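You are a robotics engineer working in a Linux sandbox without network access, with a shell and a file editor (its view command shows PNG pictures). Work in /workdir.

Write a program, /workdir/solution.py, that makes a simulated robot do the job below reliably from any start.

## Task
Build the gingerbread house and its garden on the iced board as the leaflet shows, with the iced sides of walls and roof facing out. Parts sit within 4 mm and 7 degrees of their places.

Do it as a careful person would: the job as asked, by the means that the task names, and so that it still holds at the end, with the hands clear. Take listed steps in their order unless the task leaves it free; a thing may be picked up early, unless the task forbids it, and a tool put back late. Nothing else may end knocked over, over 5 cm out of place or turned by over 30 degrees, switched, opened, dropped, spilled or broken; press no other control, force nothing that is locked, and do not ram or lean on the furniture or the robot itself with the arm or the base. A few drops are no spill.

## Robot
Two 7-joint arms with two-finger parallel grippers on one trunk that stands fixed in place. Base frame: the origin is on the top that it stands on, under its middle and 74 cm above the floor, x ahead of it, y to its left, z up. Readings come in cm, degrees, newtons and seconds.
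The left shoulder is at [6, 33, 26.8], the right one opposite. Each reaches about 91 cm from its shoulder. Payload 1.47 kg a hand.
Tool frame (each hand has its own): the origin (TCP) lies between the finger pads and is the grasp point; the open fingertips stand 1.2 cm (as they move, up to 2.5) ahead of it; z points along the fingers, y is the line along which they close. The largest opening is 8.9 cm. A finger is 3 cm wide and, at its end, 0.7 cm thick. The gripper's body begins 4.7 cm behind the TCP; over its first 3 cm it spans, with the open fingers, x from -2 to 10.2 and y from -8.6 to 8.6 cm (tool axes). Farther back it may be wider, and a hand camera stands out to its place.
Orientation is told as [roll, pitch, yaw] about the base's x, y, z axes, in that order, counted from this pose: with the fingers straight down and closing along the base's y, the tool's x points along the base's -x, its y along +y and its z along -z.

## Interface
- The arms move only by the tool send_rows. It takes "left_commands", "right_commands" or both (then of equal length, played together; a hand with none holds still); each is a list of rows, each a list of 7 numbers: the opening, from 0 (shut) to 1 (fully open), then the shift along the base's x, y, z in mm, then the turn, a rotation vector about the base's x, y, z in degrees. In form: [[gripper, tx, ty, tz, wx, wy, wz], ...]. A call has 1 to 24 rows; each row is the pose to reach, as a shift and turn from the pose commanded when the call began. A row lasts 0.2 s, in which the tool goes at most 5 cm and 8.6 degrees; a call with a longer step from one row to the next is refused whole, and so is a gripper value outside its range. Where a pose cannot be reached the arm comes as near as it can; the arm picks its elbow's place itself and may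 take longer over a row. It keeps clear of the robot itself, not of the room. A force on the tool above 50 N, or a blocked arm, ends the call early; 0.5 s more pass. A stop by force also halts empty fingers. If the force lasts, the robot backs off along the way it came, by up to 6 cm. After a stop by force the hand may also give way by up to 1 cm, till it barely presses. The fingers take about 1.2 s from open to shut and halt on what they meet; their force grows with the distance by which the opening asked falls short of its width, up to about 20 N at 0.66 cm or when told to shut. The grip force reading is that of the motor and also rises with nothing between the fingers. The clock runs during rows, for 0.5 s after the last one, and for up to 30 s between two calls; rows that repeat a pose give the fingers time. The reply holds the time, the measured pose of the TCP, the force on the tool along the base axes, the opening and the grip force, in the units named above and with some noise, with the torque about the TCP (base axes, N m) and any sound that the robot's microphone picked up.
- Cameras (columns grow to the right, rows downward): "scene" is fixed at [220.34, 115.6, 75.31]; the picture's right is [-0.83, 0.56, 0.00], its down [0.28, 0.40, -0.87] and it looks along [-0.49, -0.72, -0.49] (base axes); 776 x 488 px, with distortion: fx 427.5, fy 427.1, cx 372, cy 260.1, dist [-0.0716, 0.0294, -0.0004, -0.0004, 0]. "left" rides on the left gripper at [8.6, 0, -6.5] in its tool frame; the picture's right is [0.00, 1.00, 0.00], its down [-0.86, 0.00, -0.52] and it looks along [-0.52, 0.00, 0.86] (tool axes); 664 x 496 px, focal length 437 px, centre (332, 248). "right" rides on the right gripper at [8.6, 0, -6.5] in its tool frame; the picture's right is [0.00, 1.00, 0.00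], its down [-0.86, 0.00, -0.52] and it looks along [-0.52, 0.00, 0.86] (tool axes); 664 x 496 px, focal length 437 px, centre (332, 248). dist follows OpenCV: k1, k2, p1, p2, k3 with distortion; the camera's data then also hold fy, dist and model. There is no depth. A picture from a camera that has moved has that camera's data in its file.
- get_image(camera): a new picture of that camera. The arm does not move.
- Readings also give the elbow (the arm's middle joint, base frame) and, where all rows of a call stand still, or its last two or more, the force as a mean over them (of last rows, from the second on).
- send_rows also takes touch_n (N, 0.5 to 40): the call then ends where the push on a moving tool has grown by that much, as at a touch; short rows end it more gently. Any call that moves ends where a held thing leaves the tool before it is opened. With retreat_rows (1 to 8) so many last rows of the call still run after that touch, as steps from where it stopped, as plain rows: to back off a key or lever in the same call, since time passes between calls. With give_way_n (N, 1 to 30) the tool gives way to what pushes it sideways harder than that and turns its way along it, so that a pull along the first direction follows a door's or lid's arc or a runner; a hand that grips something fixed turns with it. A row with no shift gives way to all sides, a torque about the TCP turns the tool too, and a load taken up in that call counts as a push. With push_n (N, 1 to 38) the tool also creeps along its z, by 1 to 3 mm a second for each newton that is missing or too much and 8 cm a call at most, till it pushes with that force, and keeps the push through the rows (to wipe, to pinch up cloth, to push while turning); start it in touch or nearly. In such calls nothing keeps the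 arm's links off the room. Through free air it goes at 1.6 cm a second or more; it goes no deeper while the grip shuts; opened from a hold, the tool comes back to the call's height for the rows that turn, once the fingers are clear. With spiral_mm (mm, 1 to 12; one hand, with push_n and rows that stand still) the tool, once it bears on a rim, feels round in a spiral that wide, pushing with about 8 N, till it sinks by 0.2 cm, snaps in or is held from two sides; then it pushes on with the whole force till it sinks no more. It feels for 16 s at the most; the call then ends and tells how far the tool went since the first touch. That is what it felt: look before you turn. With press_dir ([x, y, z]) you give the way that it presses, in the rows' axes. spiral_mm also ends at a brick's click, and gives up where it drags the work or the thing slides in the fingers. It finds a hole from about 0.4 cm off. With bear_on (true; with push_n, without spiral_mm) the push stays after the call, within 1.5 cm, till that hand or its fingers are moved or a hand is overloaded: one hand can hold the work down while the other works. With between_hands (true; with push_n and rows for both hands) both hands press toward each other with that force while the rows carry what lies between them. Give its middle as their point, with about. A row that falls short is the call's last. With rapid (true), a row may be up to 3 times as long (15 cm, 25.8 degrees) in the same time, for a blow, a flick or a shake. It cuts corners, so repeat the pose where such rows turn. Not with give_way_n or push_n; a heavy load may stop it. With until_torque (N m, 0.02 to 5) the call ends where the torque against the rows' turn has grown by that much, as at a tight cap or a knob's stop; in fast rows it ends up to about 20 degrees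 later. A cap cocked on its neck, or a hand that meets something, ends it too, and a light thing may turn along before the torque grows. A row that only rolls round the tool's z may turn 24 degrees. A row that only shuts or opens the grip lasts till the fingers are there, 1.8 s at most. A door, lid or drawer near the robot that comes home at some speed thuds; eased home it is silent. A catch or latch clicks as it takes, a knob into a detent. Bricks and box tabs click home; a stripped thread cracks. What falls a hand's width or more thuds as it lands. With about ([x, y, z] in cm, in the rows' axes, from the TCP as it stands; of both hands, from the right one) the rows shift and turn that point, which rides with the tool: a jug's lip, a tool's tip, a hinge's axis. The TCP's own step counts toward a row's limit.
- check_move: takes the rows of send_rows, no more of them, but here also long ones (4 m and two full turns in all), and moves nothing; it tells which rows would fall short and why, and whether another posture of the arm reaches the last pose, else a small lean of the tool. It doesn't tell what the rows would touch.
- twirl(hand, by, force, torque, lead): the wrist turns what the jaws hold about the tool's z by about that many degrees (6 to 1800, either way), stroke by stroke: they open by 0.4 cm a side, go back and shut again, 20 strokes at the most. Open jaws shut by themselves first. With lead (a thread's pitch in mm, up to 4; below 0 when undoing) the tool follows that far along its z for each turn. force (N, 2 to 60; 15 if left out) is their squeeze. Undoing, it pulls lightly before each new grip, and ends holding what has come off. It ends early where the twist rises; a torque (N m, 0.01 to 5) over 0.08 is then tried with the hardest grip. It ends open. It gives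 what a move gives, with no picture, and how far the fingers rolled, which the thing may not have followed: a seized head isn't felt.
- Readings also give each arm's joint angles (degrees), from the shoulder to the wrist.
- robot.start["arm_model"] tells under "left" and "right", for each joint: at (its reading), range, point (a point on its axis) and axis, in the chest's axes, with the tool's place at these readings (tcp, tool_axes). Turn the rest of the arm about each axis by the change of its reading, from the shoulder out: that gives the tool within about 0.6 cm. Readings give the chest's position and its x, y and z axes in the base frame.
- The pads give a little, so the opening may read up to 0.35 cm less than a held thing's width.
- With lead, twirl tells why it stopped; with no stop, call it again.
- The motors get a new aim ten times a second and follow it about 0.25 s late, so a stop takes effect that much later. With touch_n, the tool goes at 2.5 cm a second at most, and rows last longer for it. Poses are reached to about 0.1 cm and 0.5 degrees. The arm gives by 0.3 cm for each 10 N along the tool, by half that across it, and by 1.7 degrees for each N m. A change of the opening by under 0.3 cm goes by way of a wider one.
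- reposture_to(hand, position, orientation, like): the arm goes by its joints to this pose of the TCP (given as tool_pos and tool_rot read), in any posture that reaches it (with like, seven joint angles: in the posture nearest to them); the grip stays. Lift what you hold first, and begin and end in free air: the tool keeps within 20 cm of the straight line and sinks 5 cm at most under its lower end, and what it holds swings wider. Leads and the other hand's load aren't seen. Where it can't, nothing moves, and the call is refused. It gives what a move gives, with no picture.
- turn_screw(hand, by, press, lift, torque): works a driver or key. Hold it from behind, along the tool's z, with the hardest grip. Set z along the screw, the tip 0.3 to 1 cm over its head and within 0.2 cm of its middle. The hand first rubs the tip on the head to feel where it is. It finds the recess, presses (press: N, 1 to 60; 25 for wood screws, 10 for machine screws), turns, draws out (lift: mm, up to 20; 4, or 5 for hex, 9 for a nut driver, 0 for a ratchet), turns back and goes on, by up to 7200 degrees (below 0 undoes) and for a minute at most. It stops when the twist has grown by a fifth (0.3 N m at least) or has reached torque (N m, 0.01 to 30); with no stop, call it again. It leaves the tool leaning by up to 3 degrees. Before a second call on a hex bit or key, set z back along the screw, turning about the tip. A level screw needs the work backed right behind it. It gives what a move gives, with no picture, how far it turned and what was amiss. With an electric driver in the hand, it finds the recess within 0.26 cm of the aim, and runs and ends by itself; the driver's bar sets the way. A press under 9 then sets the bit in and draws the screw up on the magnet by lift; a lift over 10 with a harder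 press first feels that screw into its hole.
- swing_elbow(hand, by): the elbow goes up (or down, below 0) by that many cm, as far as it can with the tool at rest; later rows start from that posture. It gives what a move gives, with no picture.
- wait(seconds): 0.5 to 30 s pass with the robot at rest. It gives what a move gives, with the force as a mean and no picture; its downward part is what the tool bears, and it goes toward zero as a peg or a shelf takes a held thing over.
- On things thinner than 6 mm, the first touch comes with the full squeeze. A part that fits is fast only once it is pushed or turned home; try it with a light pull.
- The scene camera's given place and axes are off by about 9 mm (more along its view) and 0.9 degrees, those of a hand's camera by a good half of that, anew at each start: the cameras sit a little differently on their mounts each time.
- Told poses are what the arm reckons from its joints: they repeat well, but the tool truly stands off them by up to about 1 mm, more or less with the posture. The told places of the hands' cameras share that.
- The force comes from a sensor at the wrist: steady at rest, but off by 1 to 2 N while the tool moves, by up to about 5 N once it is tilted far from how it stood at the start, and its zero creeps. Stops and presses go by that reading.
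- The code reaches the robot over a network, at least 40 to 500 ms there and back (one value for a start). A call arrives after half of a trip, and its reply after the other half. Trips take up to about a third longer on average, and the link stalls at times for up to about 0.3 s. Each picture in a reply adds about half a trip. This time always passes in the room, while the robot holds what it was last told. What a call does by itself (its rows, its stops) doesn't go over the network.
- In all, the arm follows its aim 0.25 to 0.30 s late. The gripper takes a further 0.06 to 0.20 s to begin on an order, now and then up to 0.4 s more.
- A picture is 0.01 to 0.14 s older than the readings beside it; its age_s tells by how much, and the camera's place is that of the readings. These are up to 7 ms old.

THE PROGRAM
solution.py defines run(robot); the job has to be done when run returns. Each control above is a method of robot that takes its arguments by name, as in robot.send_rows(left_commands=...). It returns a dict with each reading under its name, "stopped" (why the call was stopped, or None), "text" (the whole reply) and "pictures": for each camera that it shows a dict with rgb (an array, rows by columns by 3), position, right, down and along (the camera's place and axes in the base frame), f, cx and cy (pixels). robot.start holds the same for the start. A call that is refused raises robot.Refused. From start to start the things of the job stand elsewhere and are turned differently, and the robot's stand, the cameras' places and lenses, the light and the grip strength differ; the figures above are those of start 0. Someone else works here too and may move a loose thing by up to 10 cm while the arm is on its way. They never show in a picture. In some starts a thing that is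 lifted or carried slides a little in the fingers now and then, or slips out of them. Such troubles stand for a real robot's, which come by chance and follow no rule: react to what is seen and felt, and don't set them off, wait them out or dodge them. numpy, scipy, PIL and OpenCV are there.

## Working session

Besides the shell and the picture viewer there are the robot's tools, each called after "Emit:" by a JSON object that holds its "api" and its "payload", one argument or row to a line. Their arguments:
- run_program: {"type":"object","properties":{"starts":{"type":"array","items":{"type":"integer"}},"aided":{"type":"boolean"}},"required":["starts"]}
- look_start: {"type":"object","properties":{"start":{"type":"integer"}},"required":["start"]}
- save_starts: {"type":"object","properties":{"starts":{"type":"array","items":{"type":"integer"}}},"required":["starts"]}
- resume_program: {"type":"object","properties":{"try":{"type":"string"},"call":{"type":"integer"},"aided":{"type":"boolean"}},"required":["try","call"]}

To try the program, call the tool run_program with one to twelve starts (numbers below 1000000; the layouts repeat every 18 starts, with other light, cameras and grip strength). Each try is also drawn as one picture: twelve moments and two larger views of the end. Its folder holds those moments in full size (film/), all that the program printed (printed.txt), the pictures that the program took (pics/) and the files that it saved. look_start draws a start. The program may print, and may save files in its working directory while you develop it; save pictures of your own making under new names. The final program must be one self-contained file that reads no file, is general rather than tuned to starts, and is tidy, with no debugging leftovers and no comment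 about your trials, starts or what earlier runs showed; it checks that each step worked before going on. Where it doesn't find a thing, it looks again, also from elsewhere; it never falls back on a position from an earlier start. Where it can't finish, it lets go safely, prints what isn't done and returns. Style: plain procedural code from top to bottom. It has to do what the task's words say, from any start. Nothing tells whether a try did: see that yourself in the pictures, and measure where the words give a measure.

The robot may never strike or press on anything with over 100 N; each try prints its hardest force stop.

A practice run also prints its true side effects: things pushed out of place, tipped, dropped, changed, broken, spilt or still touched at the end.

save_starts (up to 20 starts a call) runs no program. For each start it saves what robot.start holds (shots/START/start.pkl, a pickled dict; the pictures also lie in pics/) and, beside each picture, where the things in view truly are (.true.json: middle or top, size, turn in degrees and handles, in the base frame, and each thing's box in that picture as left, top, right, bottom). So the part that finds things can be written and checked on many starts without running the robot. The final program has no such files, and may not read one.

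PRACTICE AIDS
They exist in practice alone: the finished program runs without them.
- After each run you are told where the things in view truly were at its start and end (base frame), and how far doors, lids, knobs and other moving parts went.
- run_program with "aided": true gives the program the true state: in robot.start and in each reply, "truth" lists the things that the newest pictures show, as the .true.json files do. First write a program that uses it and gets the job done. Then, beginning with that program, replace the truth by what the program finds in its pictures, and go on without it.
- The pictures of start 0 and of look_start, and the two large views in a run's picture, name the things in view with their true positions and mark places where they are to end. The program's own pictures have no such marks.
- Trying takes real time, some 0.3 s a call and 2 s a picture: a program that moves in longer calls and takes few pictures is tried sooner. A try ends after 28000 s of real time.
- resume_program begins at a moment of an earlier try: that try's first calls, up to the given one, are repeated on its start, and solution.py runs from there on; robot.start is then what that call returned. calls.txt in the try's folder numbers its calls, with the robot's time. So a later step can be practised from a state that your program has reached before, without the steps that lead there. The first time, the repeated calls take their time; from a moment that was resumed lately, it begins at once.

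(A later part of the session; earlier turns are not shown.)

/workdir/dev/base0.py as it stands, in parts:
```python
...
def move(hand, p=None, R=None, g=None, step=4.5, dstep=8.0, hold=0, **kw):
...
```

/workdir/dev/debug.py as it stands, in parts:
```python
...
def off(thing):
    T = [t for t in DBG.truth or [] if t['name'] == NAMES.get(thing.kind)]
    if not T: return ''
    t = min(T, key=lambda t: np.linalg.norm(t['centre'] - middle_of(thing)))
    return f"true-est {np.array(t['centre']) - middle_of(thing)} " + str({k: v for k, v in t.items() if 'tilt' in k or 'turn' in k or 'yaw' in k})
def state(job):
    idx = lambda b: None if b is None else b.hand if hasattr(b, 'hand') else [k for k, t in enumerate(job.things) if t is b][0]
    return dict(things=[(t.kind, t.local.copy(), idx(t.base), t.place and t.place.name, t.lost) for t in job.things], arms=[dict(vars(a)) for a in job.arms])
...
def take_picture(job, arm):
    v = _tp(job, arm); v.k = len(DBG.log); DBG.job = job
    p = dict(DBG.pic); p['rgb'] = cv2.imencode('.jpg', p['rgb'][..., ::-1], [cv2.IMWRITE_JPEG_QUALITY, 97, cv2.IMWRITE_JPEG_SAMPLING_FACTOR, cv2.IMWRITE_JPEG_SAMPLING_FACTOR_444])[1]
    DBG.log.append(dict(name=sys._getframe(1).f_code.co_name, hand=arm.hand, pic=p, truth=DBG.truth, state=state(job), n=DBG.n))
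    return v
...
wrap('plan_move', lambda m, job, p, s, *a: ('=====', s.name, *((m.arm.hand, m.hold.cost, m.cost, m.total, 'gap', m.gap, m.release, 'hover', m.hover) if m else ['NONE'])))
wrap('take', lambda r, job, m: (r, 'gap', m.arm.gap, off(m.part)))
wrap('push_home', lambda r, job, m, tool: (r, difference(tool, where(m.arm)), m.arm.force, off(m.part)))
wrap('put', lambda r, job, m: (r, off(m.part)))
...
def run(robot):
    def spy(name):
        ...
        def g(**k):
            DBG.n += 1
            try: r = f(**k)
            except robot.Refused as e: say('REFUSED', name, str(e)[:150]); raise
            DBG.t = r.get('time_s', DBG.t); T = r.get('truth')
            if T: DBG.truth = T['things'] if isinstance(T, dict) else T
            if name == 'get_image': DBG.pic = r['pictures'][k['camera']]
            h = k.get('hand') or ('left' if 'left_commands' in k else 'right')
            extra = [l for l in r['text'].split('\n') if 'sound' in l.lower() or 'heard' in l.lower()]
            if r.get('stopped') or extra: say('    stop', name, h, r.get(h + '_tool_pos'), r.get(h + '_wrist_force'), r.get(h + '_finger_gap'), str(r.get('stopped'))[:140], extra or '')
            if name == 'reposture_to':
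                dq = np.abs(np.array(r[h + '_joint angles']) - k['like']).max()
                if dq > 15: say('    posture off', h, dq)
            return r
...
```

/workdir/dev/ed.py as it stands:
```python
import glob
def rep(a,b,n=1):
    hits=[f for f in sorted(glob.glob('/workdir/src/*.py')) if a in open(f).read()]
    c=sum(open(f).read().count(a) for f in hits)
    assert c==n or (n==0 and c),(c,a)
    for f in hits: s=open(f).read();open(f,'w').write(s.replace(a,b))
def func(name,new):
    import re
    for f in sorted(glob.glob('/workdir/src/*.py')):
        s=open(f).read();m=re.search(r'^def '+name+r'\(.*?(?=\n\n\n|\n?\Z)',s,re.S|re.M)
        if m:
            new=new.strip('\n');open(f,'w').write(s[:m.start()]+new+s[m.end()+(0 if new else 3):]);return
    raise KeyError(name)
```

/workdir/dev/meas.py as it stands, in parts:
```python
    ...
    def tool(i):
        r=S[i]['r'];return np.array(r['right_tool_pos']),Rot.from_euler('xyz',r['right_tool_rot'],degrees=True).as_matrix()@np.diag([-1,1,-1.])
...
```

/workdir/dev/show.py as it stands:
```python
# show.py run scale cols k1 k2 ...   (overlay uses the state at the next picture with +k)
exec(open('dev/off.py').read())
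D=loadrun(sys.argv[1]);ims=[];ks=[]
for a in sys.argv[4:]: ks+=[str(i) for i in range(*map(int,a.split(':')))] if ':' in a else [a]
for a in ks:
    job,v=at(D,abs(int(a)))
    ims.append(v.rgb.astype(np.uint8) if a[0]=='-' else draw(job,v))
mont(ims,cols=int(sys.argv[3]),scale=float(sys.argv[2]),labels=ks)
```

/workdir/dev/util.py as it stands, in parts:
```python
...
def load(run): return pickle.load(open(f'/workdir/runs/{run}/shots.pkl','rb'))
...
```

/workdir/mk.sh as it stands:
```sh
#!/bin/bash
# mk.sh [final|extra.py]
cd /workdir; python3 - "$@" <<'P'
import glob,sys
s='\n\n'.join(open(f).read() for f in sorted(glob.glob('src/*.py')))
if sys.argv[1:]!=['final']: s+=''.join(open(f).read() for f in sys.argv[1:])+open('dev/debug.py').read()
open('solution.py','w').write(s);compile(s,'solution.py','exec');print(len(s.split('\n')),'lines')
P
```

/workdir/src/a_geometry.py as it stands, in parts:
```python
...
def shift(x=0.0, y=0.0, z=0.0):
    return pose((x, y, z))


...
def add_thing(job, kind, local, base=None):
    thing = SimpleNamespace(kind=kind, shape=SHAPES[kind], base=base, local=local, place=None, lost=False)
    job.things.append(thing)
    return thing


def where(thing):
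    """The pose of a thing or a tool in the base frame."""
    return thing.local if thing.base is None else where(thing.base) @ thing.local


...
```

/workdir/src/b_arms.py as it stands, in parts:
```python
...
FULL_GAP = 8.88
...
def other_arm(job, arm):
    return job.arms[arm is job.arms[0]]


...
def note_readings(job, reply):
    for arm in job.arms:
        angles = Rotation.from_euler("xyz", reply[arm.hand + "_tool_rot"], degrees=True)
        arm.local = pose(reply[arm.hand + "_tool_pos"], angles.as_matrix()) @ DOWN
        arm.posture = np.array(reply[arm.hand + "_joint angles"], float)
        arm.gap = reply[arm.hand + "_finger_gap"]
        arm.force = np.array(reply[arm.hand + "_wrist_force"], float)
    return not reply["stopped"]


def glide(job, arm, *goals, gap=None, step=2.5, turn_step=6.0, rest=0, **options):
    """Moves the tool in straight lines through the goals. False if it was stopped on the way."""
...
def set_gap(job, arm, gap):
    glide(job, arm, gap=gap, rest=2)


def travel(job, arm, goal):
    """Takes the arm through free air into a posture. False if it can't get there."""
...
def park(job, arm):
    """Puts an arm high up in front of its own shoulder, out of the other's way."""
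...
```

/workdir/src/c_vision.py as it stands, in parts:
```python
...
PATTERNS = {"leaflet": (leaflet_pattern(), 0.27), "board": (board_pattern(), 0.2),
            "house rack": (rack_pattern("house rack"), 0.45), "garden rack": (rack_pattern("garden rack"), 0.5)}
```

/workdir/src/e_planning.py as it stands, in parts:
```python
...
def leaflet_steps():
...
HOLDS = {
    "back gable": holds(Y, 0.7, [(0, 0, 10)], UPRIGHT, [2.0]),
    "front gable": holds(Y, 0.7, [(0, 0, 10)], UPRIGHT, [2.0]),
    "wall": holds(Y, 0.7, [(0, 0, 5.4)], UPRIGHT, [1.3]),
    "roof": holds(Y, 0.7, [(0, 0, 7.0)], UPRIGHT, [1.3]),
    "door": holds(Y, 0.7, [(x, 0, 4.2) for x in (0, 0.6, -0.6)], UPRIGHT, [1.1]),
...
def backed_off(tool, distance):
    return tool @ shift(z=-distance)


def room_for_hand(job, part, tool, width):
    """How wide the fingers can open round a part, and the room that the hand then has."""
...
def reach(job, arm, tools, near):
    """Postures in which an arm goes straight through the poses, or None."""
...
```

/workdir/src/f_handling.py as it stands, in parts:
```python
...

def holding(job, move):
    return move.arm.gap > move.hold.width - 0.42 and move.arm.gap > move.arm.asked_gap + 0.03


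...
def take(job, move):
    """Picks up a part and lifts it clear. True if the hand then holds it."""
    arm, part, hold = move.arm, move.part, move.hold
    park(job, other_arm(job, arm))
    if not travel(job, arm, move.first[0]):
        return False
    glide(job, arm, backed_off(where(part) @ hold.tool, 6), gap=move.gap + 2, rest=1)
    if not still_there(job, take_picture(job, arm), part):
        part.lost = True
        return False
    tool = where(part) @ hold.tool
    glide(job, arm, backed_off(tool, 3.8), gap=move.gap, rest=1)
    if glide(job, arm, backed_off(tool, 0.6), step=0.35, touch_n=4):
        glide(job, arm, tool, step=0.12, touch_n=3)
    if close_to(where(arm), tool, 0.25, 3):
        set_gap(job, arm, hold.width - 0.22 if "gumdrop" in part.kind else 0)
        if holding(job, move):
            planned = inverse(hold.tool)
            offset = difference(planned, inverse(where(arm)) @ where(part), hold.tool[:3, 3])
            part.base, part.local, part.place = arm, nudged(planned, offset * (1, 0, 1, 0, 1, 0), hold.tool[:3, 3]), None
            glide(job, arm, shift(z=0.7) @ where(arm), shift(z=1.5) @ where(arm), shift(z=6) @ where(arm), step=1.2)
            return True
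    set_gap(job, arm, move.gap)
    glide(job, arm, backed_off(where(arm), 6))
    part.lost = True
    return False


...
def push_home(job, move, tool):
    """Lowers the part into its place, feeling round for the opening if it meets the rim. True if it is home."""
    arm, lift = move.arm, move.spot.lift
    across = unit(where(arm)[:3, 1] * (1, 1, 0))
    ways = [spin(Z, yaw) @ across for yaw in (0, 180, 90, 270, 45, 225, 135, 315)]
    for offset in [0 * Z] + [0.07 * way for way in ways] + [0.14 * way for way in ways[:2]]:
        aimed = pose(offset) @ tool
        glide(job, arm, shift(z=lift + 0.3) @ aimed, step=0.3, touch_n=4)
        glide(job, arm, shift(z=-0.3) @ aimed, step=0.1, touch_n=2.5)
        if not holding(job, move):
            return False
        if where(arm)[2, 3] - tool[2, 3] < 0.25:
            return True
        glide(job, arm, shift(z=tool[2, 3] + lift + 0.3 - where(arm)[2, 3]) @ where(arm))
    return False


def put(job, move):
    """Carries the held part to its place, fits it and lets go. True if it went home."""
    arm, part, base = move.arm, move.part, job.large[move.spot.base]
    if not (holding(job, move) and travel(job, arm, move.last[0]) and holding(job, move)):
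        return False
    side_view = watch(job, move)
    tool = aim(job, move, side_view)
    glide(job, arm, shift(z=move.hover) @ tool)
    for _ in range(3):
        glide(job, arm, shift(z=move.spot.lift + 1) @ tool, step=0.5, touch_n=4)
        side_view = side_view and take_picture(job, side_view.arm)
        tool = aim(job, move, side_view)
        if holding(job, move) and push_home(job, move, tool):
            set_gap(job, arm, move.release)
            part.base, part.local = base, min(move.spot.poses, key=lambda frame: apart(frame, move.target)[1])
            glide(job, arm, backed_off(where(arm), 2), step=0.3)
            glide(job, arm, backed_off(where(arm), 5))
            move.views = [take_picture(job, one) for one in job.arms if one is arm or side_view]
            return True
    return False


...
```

```bash
cd /workdir && cat > dev/state.py <<'E'
# state.py run picture -> v/state.py : literal job state for resumed runs
import pickle,sys,glob,base64,zlib
D=pickle.load(open((glob.glob(f'runs/{sys.argv[1]}/log.pkl')+glob.glob(f'runs/{sys.argv[1]}*/log.pkl'))[0],'rb'));l=D['log'][int(sys.argv[2])]
print('call',l['n'])
open('v/state.py','w').write(f'''
import pickle,base64,zlib
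def restored(robot):
    st=pickle.loads(zlib.decompress(base64.b64decode({base64.b64encode(zlib.compress(pickle.dumps(l['state'])))!r})))
    job=SimpleNamespace(robot=robot,arms=[SimpleNamespace(**a) for a in st['arms']],things=[],large={{}})
    for k,l,b,p,lost in st['things']:
        t=add_thing(job,k,l.copy());t.lost=lost
        if p: t.place=[s for s in leaflet_steps() if s.name==p][0]
        if k in PATTERNS: job.large[k]=t
    for t,(k,l,b,p,lost) in zip(job.things,st['things']): t.base=None if b is None else job.arms[b=='right'] if isinstance(b,str) else job.things[b]
    job.board=job.large.get('board');note_readings(job,robot.wait(seconds=0.5));return job
''')
E
python3 dev/state.py 008 21
cat > dev/e1.py <<'E'
def run(robot):
    job=restored(robot);left,right=job.arms;R={}
    sr=robot.send_rows
    def s2(**k):
        r=sr(**k);R['r']=r;R['crash']=R.get('crash') or 'heard' in r['text'];return r
    robot.send_rows=s2
    def goto(arm,kind,i):
        part=[p for p in job.things if p.kind==kind][i];R['crash']=False
        for h in sorted(HOLDS[kind],key=lambda h:h.cost):
            T=where(part)@h.tool
            q=T[2,2]<-.9 and room_for_hand(job,part,T,h.width)[1]>0.1 and reach(job,arm,[backed_off(T,6),T],arm.posture)
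            if q: break
        travel(job,arm,q[0]);glide(job,arm,backed_off(T,4),gap=h.width+1.4,rest=1);glide(job,arm,T,step=.8);print('==',kind);return h,T
    def rd(arm): r=R['r'];return f"{r[arm.hand+'_grasp_force']}N/{arm.gap}"+('!' if R['crash'] else '')
    def leave(arm,h,T): glide(job,arm,T);set_gap(job,arm,h.width+1.4);glide(job,arm,backed_off(T,8))
    def squeeze(arm,kind,i,amounts=(.1,.2,.3,.4,.45,.5,.55,.6,.7)):
        h,T=goto(arm,kind,i);o=[]
        for a in amounts:
            set_gap(job,arm,h.width-a);o.append(f'{a}:'+rd(arm));glide(job,arm,rest=8);o.append(rd(arm))
            if R['crash']:break
            set_gap(job,arm,h.width+1)
        print(' '.join(o));leave(arm,h,T)
    def shove(arm,kind,i,d):
        h,T=goto(arm,kind,i);o=[];set_gap(job,arm,h.width-.22)
        for k in range(9):
            note_readings(job,robot.send_rows(**{arm.hand+'_commands':[[arm.asked_gap/FULL_GAP,*(T[:3,:3]@d).tolist(),0,0,0]]*3}))
            o.append(f'{k+1}:{(arm.force@T[:3,:3])@d:.1f}'+('!' if R['crash'] else ''))
            if R['crash']:break
        print(d,' '.join(o));set_gap(job,arm,h.width+2.4);leave(arm,h,T)
    for a in job.arms: glide(job,a,shift(z=max(0,35-where(a)[2,3]))@where(a))
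    squeeze(right,'back gable',0);squeeze(right,'wall',0);shove(right,'wall',1,Z);shove(right,'roof',0,Y);shove(right,'front gable',0,X)
    squeeze(left,'tree tip',0);squeeze(left,'tree foot',1);shove(left,'door',0,Y);squeeze(left,'purple gumdrop',0,(.1,.2));squeeze(left,'orange gumdrop',0,(.3,));squeeze(left,'purple gumdrop',1,(.7,));squeeze(left,'cane',0);squeeze(left,'chimney',0)
    print(R['r']['text'][:300],list(R['r']))
E
./mk.sh v/state.py dev/e1.py
```

```text
call 54
1600 lines
```

Emit:
{"api": "run_program", "payload": {
  "starts": [1],
  "aided": true
}}

```text
start 1: the program ran to its end; ended at 404 s after 241 calls; force stops 0; side effects: gh back broken; gh side0 broken; gh roof0 broken; gh tree a1 broken; picture: runs/009_start1/film.png
truly, at the start (base frame, cm): iced board middle [43.0, 2.0, 0.9], turned 90.0 degrees; gable with doorway middle [42.0, -34.9, 6.2], turned 85.0 degrees; gable with window middle [34.5, -34.2, 6.2], turned 85.0 degrees; red door cookie middle [45.0, 34.5, 3.2], turned 90.0 degrees; chimney cookie middle [44.9, 47.7, 2.1], turned 137.0 degrees; side wall cookie middle [49.9, -35.6, 3.8], turned 85.0 degrees; roof cookie middle [43.3, -20.9, 4.4], turned 85.0 degrees; tree cookie with a foot middle [44.5, 21.5, 3.6], turned 90.0 degrees; tree cookie with a tip middle [38.5, 21.5, 3.8], turned 90.0 degrees; candy cane middle [30.1, 43.3, 0.5], turned -156.0 degrees; side wall cookie middle [51.3, -21.7, 3.8], turned 85.0 degrees; roof cookie middle [35.8, -20.2, 4.4], turned 85.0 degrees; tree cookie with a foot middle [44.5, 28.0, 3.6], turned 90.0 degrees; tree cookie with a tip middle [38.5, 28.0, 3.8], turned 90.0 degrees; candy cane middle [48.8, 54.8, 0.5], turned -89.0 degrees; gumdrop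 middle [53.5, 28.0, 3.3], turned 90.0 degrees
truly, at the end (base frame, cm): iced board middle [43.0, 2.0, 0.9], turned 90.0 degrees; gable with doorway middle [42.0, -34.9, 6.2], turned 84.0 degrees; gable with window middle [954.9, -310.2, -6068.4], turned 85.0 degrees; red door cookie middle [44.5, 34.5, 3.2], turned 91.0 degrees; chimney cookie middle [44.9, 47.7, 2.1], turned 137.0 degrees; side wall cookie middle [954.9, -410.2, -6070.8], turned 85.0 degrees; roof cookie middle [954.9, -510.2, -6070.2], turned 84.0 degrees; tree cookie with a foot middle [44.1, 21.5, 3.6], turned 91.0 degrees; tree cookie with a tip middle [38.1, 21.4, 3.8], turned 91.0 degrees; candy cane middle [30.1, 43.3, 0.5], turned -156.0 degrees; side wall cookie middle [51.3, -21.7, 3.8], turned 85.0 degrees; roof cookie middle [35.8, -20.2, 4.4], turned 85.0 degrees; tree cookie with a foot middle [44.0, 27.9, 3.6], turned 91.0 degrees; tree cookie with a tip middle [38.0, 27.9, 3.8], turned 91.0 degrees; candy cane middle [48.8, 54.8, 0.5], turned -89.0 degrees; gumdrop middle [53.1, 28.1, 3.3], turned 91.0 degrees
== back gable
0.1:1.6N/0.72 1.7N/0.72 0.2:18.8N/0.72 18.1N/0.72 0.3:8.3N/0.72 8.0N/0.72 0.4:19.2N/0.72 20.0N/0.72 0.45:18.3N/0.6! 18.0N/0.6!
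== wall
0.1:2.4N/0.72 2.2N/0.72 0.2:0.1N/0.52! 0.1N/0.52!
== wall
[0. 0. 1.] 1:-2.2 2:-4.2 3:-5.4 4:-7.1 5:-7.0 6:-7.3 7:-7.2 8:-7.5 9:-7.3
== roof
[0. 1. 0.] 1:-0.0!
== front gable
[1. 0. 0.] 1:-0.2 2:-2.2 3:-2.7 4:-3.1 5:-3.4 6:-3.4 7:-4.0 8:-3.6 9:-3.9
== tree tip
0.1:2.9N/0.6 2.3N/0.6 0.2:3.7N/0.6 4.5N/0.6 0.3:8.5N/0.6 9.4N/0.6 0.4:21.7N/0.6 21.5N/0.6 0.45:21.8N/0.6 21.8N/0.6 0.5:22.0N/0.6 21.6N/0.6 0.55:21.4N/0.6 21.2N/0.6 0.6:21.6N/0.6 21.7N/0.6 0.7:21.1N/0.6 21.7N/0.6
== tree foot
0.1:4.0N/0.6 4.7N/0.6 0.2:4.6N/0.6 3.8N/0.6 0.3:8.4N/0.6 8.0N/0.6 0.4:21.8N/0.6! 21.2N/0.6!
== door
[0. 1. 0.] 1:-0.7 2:-2.3 3:-3.4 4:-3.6 5:-4.0 6:-4.1 7:-3.6 8:-3.3 9:-4.0
== purple gumdrop
0.1:2.1N/1.8 1.8N/1.8 0.2:3.9N/1.8 3.4N/1.8
== orange gumdrop
0.3:6.4N/1.8 5.8N/1.8
== purple gumdrop
0.7:15.0N/1.8 15.0N/1.8
== cane
0.1:2.5N/0.96 3.2N/0.96 0.2:12.6N/0.96 13.3N/0.96 0.3:14.4N/0.96 13.6N/0.96 0.4:8.0N/0.96 7.7N/0.96 0.45:14.9N/0.96 15.1N/0.96 0.5:15.2N/0.96 14.6N/0.96 0.55:12.2N/0.96 11.8N/0.96 0.6:15.2N/0.96 15.5N/0.96 0.7:14.6N/0.96 15.1N/0.96
== chimney
0.1:0.0N/2.56 0.1N/2.56 0.2:3.6N/2.56 3.2N/2.56 0.3:4.1N/2.56 3.7N/2.56 0.4:8.3N/2.56 8.7N/2.56 0.45:8.7N/2.56 8.9N/2.56 0.5:10.6N/2.56 10.0N/2.56 0.55:11.3N/2.56 10.4N/2.56 0.6:12.3N/2.56 12.9N/2.56 0.7:13.1N/2.56 12.8N/2.56
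time_s: 404.0
left_tool_pos: [44.81, 47.76, 12.5]
left_tool_rot: [-0.1, 0.1, 137.3]
left_wrist_force: [-0.2, 0.0, -0.1]
left_moment: [0.0, -0.04, -0.01]
left_finger_gap: 4.0
left_grasp_force: 0.0
left_joint angles: [3.9, -1.8, -24.7, 137.3, -1.0, 44.2, -62.8]
left_elbow: [10.0, 34.88, 56.19]
right_t ['stopped', 'text', 'time_s', 'left_tool_pos', 'left_tool_rot', 'left_wrist_force', 'left_moment', 'left_finger_gap', 'left_grasp_force', 'left_joint angles', 'left_elbow', 'right_tool_pos', 'right_tool_rot', 'right_wrist_force', 'right_moment', 'right_finger_gap', 'right_grasp_force', 'right_joint angles', 'right_elbow', "left joints allow a turn about the tool's z of", 'chest position', 'chest axes', 'truth', 'pictures']
[241 404s/616 p-1] END
```

```bash
cd /workdir && python3 - <<'E'
s=open('dev/e1.py').read()
s=s[:s.index("    squeeze(right,'back gable',0)")]+'''
    arm=left;h,T=goto(arm,'tree tip',0);w=h.width
    def rows(gs,dz=0): note_readings(job,robot.send_rows(left_commands=[[(w+g)/FULL_GAP,0,0,dz*(k%2),0,0,0] for k,g in enumerate(gs)]))
    for name,pre,gs,dz in(('A',[1],[-.22]*3,0),('B',[1,.15],[-.22]*3,0),('C',[1],list(np.linspace(.9,-.22,13))+[-.22]*2,0),('D',[.5],[-.22]*3,0),('E',[1],[.12,.12,.12,-.22,-.22,-.22],0),('F',[1],[-.1]*3,0),('G',[1,.1],[-.35]*3,0)):
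        o=[]
        for k in range(9):
            for p in pre: rows([p]*2)
            g=arm.gap;t=R['r']['time_s'];rows(gs,dz);o.append(rd(arm))
        print(name,g,round(R['r']['time_s']-t,1),' '.join(o))
'''
open('dev/e2.py','w').write(s)
E
./mk.sh v/state.py dev/e2.py
```

```text
1606 lines
```

Emit:
{"api": "run_program", "payload": {
  "starts": [1],
  "aided": true
}}

```text
start 1: the program ran to its end; ended at 275 s after 150 calls; force stops 0; side effects: gh tree b0 is still touched; picture: runs/010_start1/film.png
truly, at the start (base frame, cm): iced board middle [43.0, 2.0, 0.9], turned 90.0 degrees; gable with doorway middle [42.0, -34.9, 6.2], turned 85.0 degrees; gable with window middle [34.5, -34.2, 6.2], turned 85.0 degrees; red door cookie middle [45.0, 34.5, 3.2], turned 90.0 degrees; chimney cookie middle [44.9, 47.7, 2.1], turned 137.0 degrees; side wall cookie middle [49.9, -35.6, 3.8], turned 85.0 degrees; roof cookie middle [43.3, -20.9, 4.4], turned 85.0 degrees; tree cookie with a foot middle [44.5, 21.5, 3.6], turned 90.0 degrees; tree cookie with a tip middle [38.5, 21.5, 3.8], turned 90.0 degrees; candy cane middle [30.1, 43.3, 0.5], turned -156.0 degrees; side wall cookie middle [51.3, -21.7, 3.8], turned 85.0 degrees; roof cookie middle [35.8, -20.2, 4.4], turned 85.0 degrees; tree cookie with a foot middle [44.5, 28.0, 3.6], turned 90.0 degrees; tree cookie with a tip middle [38.5, 28.0, 3.8], turned 90.0 degrees; candy cane middle [48.8, 54.8, 0.5], turned -89.0 degrees; gumdrop middle [53.5, 28.0, 3.3], turned 90.0 degrees
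truly, at the end (base frame, cm): iced board middle [43.0, 2.0, 0.9], turned 90.0 degrees; gable with doorway middle [42.0, -34.9, 6.2], turned 85.0 degrees; gable with window middle [34.5, -34.2, 6.2], turned 85.0 degrees; red door cookie middle [45.0, 34.5, 3.2], turned 90.0 degrees; chimney cookie middle [44.9, 47.7, 2.1], turned 137.0 degrees; side wall cookie middle [49.9, -35.6, 3.8], turned 85.0 degrees; roof cookie middle [43.3, -20.9, 4.4], turned 85.0 degrees; tree cookie with a foot middle [44.5, 21.5, 3.6], turned 90.0 degrees; tree cookie with a tip middle [38.5, 21.5, 3.8], turned 90.0 degrees; candy cane middle [30.1, 43.3, 0.5], turned -156.0 degrees; side wall cookie middle [51.3, -21.7, 3.8], turned 85.0 degrees; roof cookie middle [35.8, -20.2, 4.4], turned 85.0 degrees; tree cookie with a foot middle [44.5, 28.0, 3.6], turned 90.0 degrees; tree cookie with a tip middle [38.5, 28.0, 3.8], turned 90.0 degrees; candy cane middle [48.8, 54.8, 0.5], turned -89.0 degrees; gumdrop middle [53.5, 28.0, 3.3], turned 90.0 degrees
== tree tip
A 1.6 1.7 6.9N/0.6 4.1N/0.6 4.7N/0.6 4.7N/0.6 4.2N/0.6 4.2N/0.6 4.5N/0.6 4.0N/0.6 4.4N/0.6
B 0.8 2.1 5.2N/0.6 21.5N/0.6 4.3N/0.6 4.4N/0.6 21.7N/0.6 3.7N/0.6 3.5N/0.6 4.9N/0.6 5.1N/0.6
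C 1.6 3.9 21.8N/0.6 4.2N/0.6 22.0N/0.6 4.8N/0.6 21.7N/0.6 21.8N/0.6 5.8N/0.6 5.9N/0.6 4.4N/0.6
D 1.08 1.5 4.2N/0.6 6.4N/0.6 4.4N/0.6 4.3N/0.6 4.5N/0.6 4.2N/0.6 4.3N/0.6 4.1N/0.6 4.0N/0.6
E 1.6 2.8 4.1N/0.6 4.6N/0.6 6.3N/0.6 4.5N/0.6 5.1N/0.6 5.2N/0.6 21.8N/0.6 4.6N/0.6 4.4N/0.6
F 1.6 1.7 3.9N/0.6 4.2N/0.6 4.0N/0.6 4.3N/0.6 4.4N/0.6 3.6N/0.6 4.2N/0.6 4.5N/0.6 4.2N/0.6
G 0.8 1.7 8.8N/0.6 9.6N/0.6 21.3N/0.6 9.1N/0.6 21.3N/0.6 9.1N/0.6 8.9N/0.6 8.9N/0.6 21.3N/0.6
[150 275s/420 p-1] END
```

```bash
cd /workdir && python3 - <<'E'
s=open('dev/e1.py').read()
s=s[:s.index("    squeeze(right,'back gable',0)")]+'''
    goto(left,'cane',1);goto(right,'tree tip',0);rg=np.random.default_rng(1);out=[]
    def rows(gs): note_readings(job,robot.send_rows(left_commands=[[(.96+g)/FULL_GAP,0,0,0,0,0,0] for g in gs],right_commands=[[(.6+g)/FULL_GAP,0,0,0,0,0,0] for g in gs]));return R['r']
    for k in range(120):
        s=(.08,.13,.18,.24)[k%4];p=rg.uniform(.3,1.5);t=rows([p])['time_s'];g=(left.gap-.96,right.gap-.6);r=rows([-s])
        out.append((s,p,*g,r['time_s']-t,r['left_grasp_force'],r['right_grasp_force']))
    np.savetxt('grip.txt',out,fmt='%.2f')
'''
open('dev/e2.py','w').write(s)
E
./mk.sh v/state.py dev/e2.py
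```

```text
1604 lines
```

Emit:
{"api": "run_program", "payload": {
  "starts": [1],
  "aided": true
}}

```text
start 1: the program ran to its end; ended at 339 s after 249 calls; force stops 0; side effects: gh tree b0 broken; picture: runs/011_start1/film.png
truly, at the start (base frame, cm): iced board middle [43.0, 2.0, 0.9], turned 90.0 degrees; gable with doorway middle [42.0, -34.9, 6.2], turned 85.0 degrees; gable with window middle [34.5, -34.2, 6.2], turned 85.0 degrees; red door cookie middle [45.0, 34.5, 3.2], turned 90.0 degrees; chimney cookie middle [44.9, 47.7, 2.1], turned 137.0 degrees; side wall cookie middle [49.9, -35.6, 3.8], turned 85.0 degrees; roof cookie middle [43.3, -20.9, 4.4], turned 85.0 degrees; tree cookie with a foot middle [44.5, 21.5, 3.6], turned 90.0 degrees; tree cookie with a tip middle [38.5, 21.5, 3.8], turned 90.0 degrees; candy cane middle [30.1, 43.3, 0.5], turned -156.0 degrees; side wall cookie middle [51.3, -21.7, 3.8], turned 85.0 degrees; roof cookie middle [35.8, -20.2, 4.4], turned 85.0 degrees; tree cookie with a foot middle [44.5, 28.0, 3.6], turned 90.0 degrees; tree cookie with a tip middle [38.5, 28.0, 3.8], turned 90.0 degrees; candy cane middle [48.8, 54.8, 0.5], turned -89.0 degrees; gumdrop middle [53.5, 28.0, 3.3], turned 90.0 degrees
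truly, at the end (base frame, cm): iced board middle [43.0, 2.0, 0.9], turned 90.0 degrees; gable with doorway middle [42.0, -34.9, 6.2], turned 85.0 degrees; gable with window middle [34.5, -34.2, 6.2], turned 85.0 degrees; red door cookie middle [45.0, 34.5, 3.2], turned 90.0 degrees; chimney cookie middle [44.9, 47.7, 2.1], turned 137.0 degrees; side wall cookie middle [49.9, -35.6, 3.8], turned 85.0 degrees; roof cookie middle [43.3, -20.9, 4.4], turned 85.0 degrees; tree cookie with a foot middle [44.5, 21.5, 3.6], turned 90.0 degrees; tree cookie with a tip middle [954.8, -1110.2, -6070.8], turned 90.0 degrees; candy cane middle [30.1, 43.3, 0.5], turned -156.0 degrees; side wall cookie middle [51.3, -21.7, 3.8], turned 85.0 degrees; roof cookie middle [35.8, -20.2, 4.4], turned 85.0 degrees; tree cookie with a foot middle [44.5, 28.0, 3.6], turned 90.0 degrees; tree cookie with a tip middle [38.5, 28.0, 3.8], turned 90.0 degrees; candy cane middle [46.6, 59.2, 0.5], turned -107.0 degrees; gumdrop middle [53.5, 28.0, 3.3], turned 90.0 degrees
== cane
== tree tip
[249 339s/394 p-1] END
```

```bash
cd /workdir && python3 - <<'E'
import numpy as np
G=np.loadtxt('runs/011_start1/grip.txt')
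for s in(.08,.13,.18,.24):
    g=G[G[:,0]==s];g=g[np.argsort(g[:,1])];print(s,' '.join(f'{a[1]:.2f}:{a[5]:.0f}/{a[6]:.0f}' for a in g))
print((G[:,2]-G[:,1]).mean(),(G[:,2]-G[:,1]).std(),(G[:,3]-G[:,1]).mean(),np.unique(G[:,4],return_counts=True))
E
```

```text
0.08 0.35:0/0 0.43:0/0 0.46:0/0 0.48:0/0 0.49:0/2 0.53:0/0 0.61:0/0 0.63:0/0 0.67:0/0 0.70:0/0 0.75:0/0 0.75:0/0 0.78:0/0 0.91:0/0 0.96:0/0 1.05:0/0 1.07:0/0 1.08:0/0 1.09:0/0 1.11:0/0 1.20:0/0 1.27:0/0 1.27:0/0 1.30:0/0 1.30:0/0 1.31:0/1 1.33:0/0 1.37:0/0 1.45:0/0 1.50:0/0
0.13 0.31:0/4 0.31:0/0 0.33:0/4 0.38:0/0 0.59:0/0 0.59:0/4 0.64:0/4 0.64:0/4 0.68:0/0 0.71:0/0 0.78:0/4 0.81:0/4 0.81:0/4 0.81:0/0 0.82:0/0 0.91:0/4 0.93:0/4 1.06:0/0 1.17:0/4 1.22:0/0 1.23:0/4 1.25:0/4 1.26:0/4 1.28:0/3 1.32:0/4 1.33:0/4 1.40:0/4 1.44:0/4 1.46:0/4 1.46:0/4
0.18 0.47:0/4 0.48:0/4 0.53:0/5 0.54:0/4 0.56:0/4 0.61:0/0 0.61:0/0 0.66:0/4 0.76:0/0 0.85:0/4 0.88:0/4 0.91:0/4 0.92:0/5 0.95:0/4 0.95:0/0 1.01:0/4 1.01:0/4 1.04:0/4 1.07:0/4 1.10:0/0 1.12:0/4 1.13:0/0 1.14:0/0 1.20:0/4 1.22:0/4 1.29:0/5 1.29:0/0 1.29:0/4 1.34:0/0 1.35:0/4
0.24 0.33:0/6 0.37:0/21 0.39:0/0 0.40:0/22 0.44:0/7 0.45:0/0 0.50:0/0 0.51:0/0 0.54:0/0 0.55:0/18 0.61:0/18 0.61:0/22 0.63:0/22 0.79:0/22 0.81:0/0 0.84:0/22 0.85:0/0 0.87:0/20 0.88:0/22 0.95:0/22 1.06:0/0 1.07:0/22 1.16:0/22 1.17:0/0 1.20:0/21 1.24:0/21 1.36:0/21 1.40:0/22 1.44:0/21 1.48:0/21
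-0.000916666666666661 0.03138459901855615 -0.004916666666666671 (array([1.1, 1.2, 1.3, 1.4, 1.5, 1.6, 1.7, 1.8, 1.9, 2. , 2.2]), array([20,  3, 64, 10,  5,  3,  3,  6,  4,  1,  1]))
```

```bash
cd /workdir; python3 - <<'E'
import numpy as np
G=np.loadtxt('runs/011_start1/grip.txt')
for k in range(0,120,12): print(' | '.join(' '.join(f'{a[6]:.1f}' for a in G[j:j+4]) for j in range(k,k+12,4)))
E
cut -c1-130 runs/011_start1/log.txt | head -8; grep -c "" runs/011_start1/log.txt; grep crash runs/011_start1/log.txt | cut -c1-100; sed -n 8,14p runs/011_start1/calls.txt | cut -c1-200
```

```text
0.1 3.6 4.3 21.3 | 0.2 3.9 4.7 21.5 | 0.3 4.0 4.5 21.6
0.1 3.7 4.5 21.7 | 0.0 4.0 3.6 21.9 | 0.0 4.4 4.5 21.2
0.1 4.0 4.4 21.6 | 2.2 4.1 4.8 6.8 | 0.1 4.5 3.8 22.2
0.2 3.9 4.4 21.2 | 0.2 4.1 4.0 18.2 | 0.8 3.9 4.3 21.4
0.1 3.4 4.4 21.3 | 0.1 3.9 5.0 21.5 | 0.1 3.7 3.9 20.0
0.2 4.2 4.0 21.6 | 0.3 3.6 4.2 21.8 | 0.1 4.2 3.9 21.7
0.1 3.7 4.2 6.0 | 0.0 3.8 4.1 21.2 | 0.2 3.9 3.9 18.3
0.1 0.1 0.2 0.1 | 0.0 0.1 0.0 0.0 | 0.0 0.0 0.1 0.1
0.0 0.1 0.0 0.1 | 0.1 0.0 0.0 0.1 | 0.0 0.0 0.0 0.0
0.0 0.0 0.0 0.1 | 0.0 0.1 0.1 0.1 | 0.1 0.1 0.0 0.0
[178 247s/322 p-1]     stop send_rows left [48.66, 55.89, 2.58] [-0.5, 0.2, 0.2] 2.20 None ['heard: crash']
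[249 339s/394 p-1] END
2
[178 247s/322 p-1]     stop send_rows left [48.66, 55.89, 2.58] [-0.5, 0.2, 0.2] 2.20 None ['heard: 
8 20.2 s send_rows
9 21.9 s send_rows
10 23.2 s send_rows
11 24.5 s send_rows
12 25.9 s send_rows
13 27.2 s send_rows
14 28.5 s send_rows
```

```bash
cd /workdir
python3 - <<'E'
exec(open('dev/ed.py').read())
rep('''        arm.force = np.array(reply[arm.hand + "_wrist_force"], float)
''','''        arm.squeeze = reply[arm.hand + "_grasp_force"]
''')
rep("glide(job, arm, gap=gap, rest=2)","glide(job, arm, gap=gap, rest=1)")
func('holding','''
def holding(arm):
    return arm.squeeze > 1.0


def grip(job, arm, width):
    """Closes the fingers just enough to hold a part, as a hard squeeze breaks it. True if they hold it."""
    for short_by in (0.13, 0.16, 0.19, 0.23):
        set_gap(job, arm, width - short_by)
        if 2.8 < arm.squeeze < 10:
            return True
        width -= -0.07 if arm.squeeze >= 10 else 0
        set_gap(job, arm, width + 0.4)
    return False''')
rep('''        width -= -0.07 if arm.squeeze >= 10 else 0
''','''        if arm.squeeze >= 10:
            width = max(width, arm.gap) + 0.06
''')
rep('''        set_gap(job, arm, hold.width - 0.22 if "gumdrop" in part.kind else 0)
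        if holding(job, move):''','''        if grip(job, arm, hold.width):''')
rep("holding(job, move)","holding(arm)",0)
rep('''        glide(job, arm, shift(z=-0.3) @ aimed, step=0.1, touch_n=2.5)
''','''        for force in (1.5, 2.5, 3.5):
            glide(job, arm, shift(z=-0.25) @ aimed, step=0.1, touch_n=force)
            if not 0.2 < where(arm)[2, 3] - tool[2, 3] < lift - 0.3:
                break
''')
rep('''            move.views = [take_picture(job, one) for one in job.arms if one is arm or side_view]
''','''            move.views = [take_picture(job, one) for one in job.arms if one is arm or side_view]
            park(job, other_arm(job, arm))
''')
s=open('dev/debug.py').read().replace("m.arm.force,","").replace("(r, 'gap', m.arm.gap, off(m.part))","(r, 'gap', m.arm.gap, m.arm.asked_gap, m.arm.squeeze, off(m.part))")
s=s.replace('''str({k: v for k, v in t.items() if 'tilt' in k or 'turn' in k or 'yaw' in k})''','''f"y{t['yaw']:.0f} t{t['tilt']}"''')
s=s.replace("str(r.get('stopped'))[:140]","r.get(h + '_grasp_force'), str(r.get('stopped')).split(';')[0].replace('the force on the tool changed by as much as was asked', 'touch')[:140]")
open('dev/debug.py','w').write(s)
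E
./mk.sh
```

```text
1571 lines
```

Emit:
{"api": "run_program", "payload": {
  "starts": [1],
  "aided": true
}}

```text
start 1: the program ran to its end; ended at 793 s after 508 calls; force stops 0; side effects: gh roof0 broken; picture: runs/012_start1/film.png
truly, at the start (base frame, cm): iced board middle [43.0, 2.0, 0.9], turned 90.0 degrees; gable with doorway middle [42.0, -34.9, 6.2], turned 85.0 degrees; gable with window middle [34.5, -34.2, 6.2], turned 85.0 degrees; red door cookie middle [45.0, 34.5, 3.2], turned 90.0 degrees; chimney cookie middle [44.9, 47.7, 2.1], turned 137.0 degrees; side wall cookie middle [49.9, -35.6, 3.8], turned 85.0 degrees; roof cookie middle [43.3, -20.9, 4.4], turned 85.0 degrees; tree cookie with a foot middle [44.5, 21.5, 3.6], turned 90.0 degrees; tree cookie with a tip middle [38.5, 21.5, 3.8], turned 90.0 degrees; candy cane middle [30.1, 43.3, 0.5], turned -156.0 degrees; side wall cookie middle [51.3, -21.7, 3.8], turned 85.0 degrees; roof cookie middle [35.8, -20.2, 4.4], turned 85.0 degrees; tree cookie with a foot middle [44.5, 28.0, 3.6], turned 90.0 degrees; tree cookie with a tip middle [38.5, 28.0, 3.8], turned 90.0 degrees; candy cane middle [48.8, 54.8, 0.5], turned -89.0 degrees; gumdrop middle [53.5, 28.0, 3.3], turned 90.0 degrees
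truly, at the end (base frame, cm): iced board middle [43.0, 2.0, 0.9], turned 90.0 degrees; gable with doorway middle [41.7, -34.8, 6.2], turned 85.0 degrees; gable with window middle [35.4, 1.9, 6.2], turned -90.0 degrees; red door cookie middle [45.8, 3.7, 3.2], turned -180.0 degrees; chimney cookie middle [40.6, 4.0, 3.9], turned -68.0 degrees; side wall cookie middle [39.5, -2.7, 3.8], turned 0.0 degrees; roof cookie middle [954.9, -510.2, -6070.2], turned 85.0 degrees; tree cookie with a foot middle [47.5, -7.5, 3.6], turned 89.0 degrees; tree cookie with a tip middle [47.5, -7.5, 5.0], turned 179.0 degrees; candy cane middle [39.6, 39.4, 4.6], turned -33.0 degrees; side wall cookie middle [51.3, -21.7, 3.8], turned 85.0 degrees; roof cookie middle [35.8, -20.2, 4.4], turned 85.0 degrees; tree cookie with a foot middle [47.5, 11.5, 3.6], turned 90.0 degrees; tree cookie with a tip middle [45.9, 40.7, 5.0], turned 135.0 degrees; candy cane middle [48.8, 54.8, 0.5], turned -89.0 degrees; gumdrop middle [50.8, -3.4, 2.1], turned 92.0 degrees
[508 793s/1071 p119] END
```

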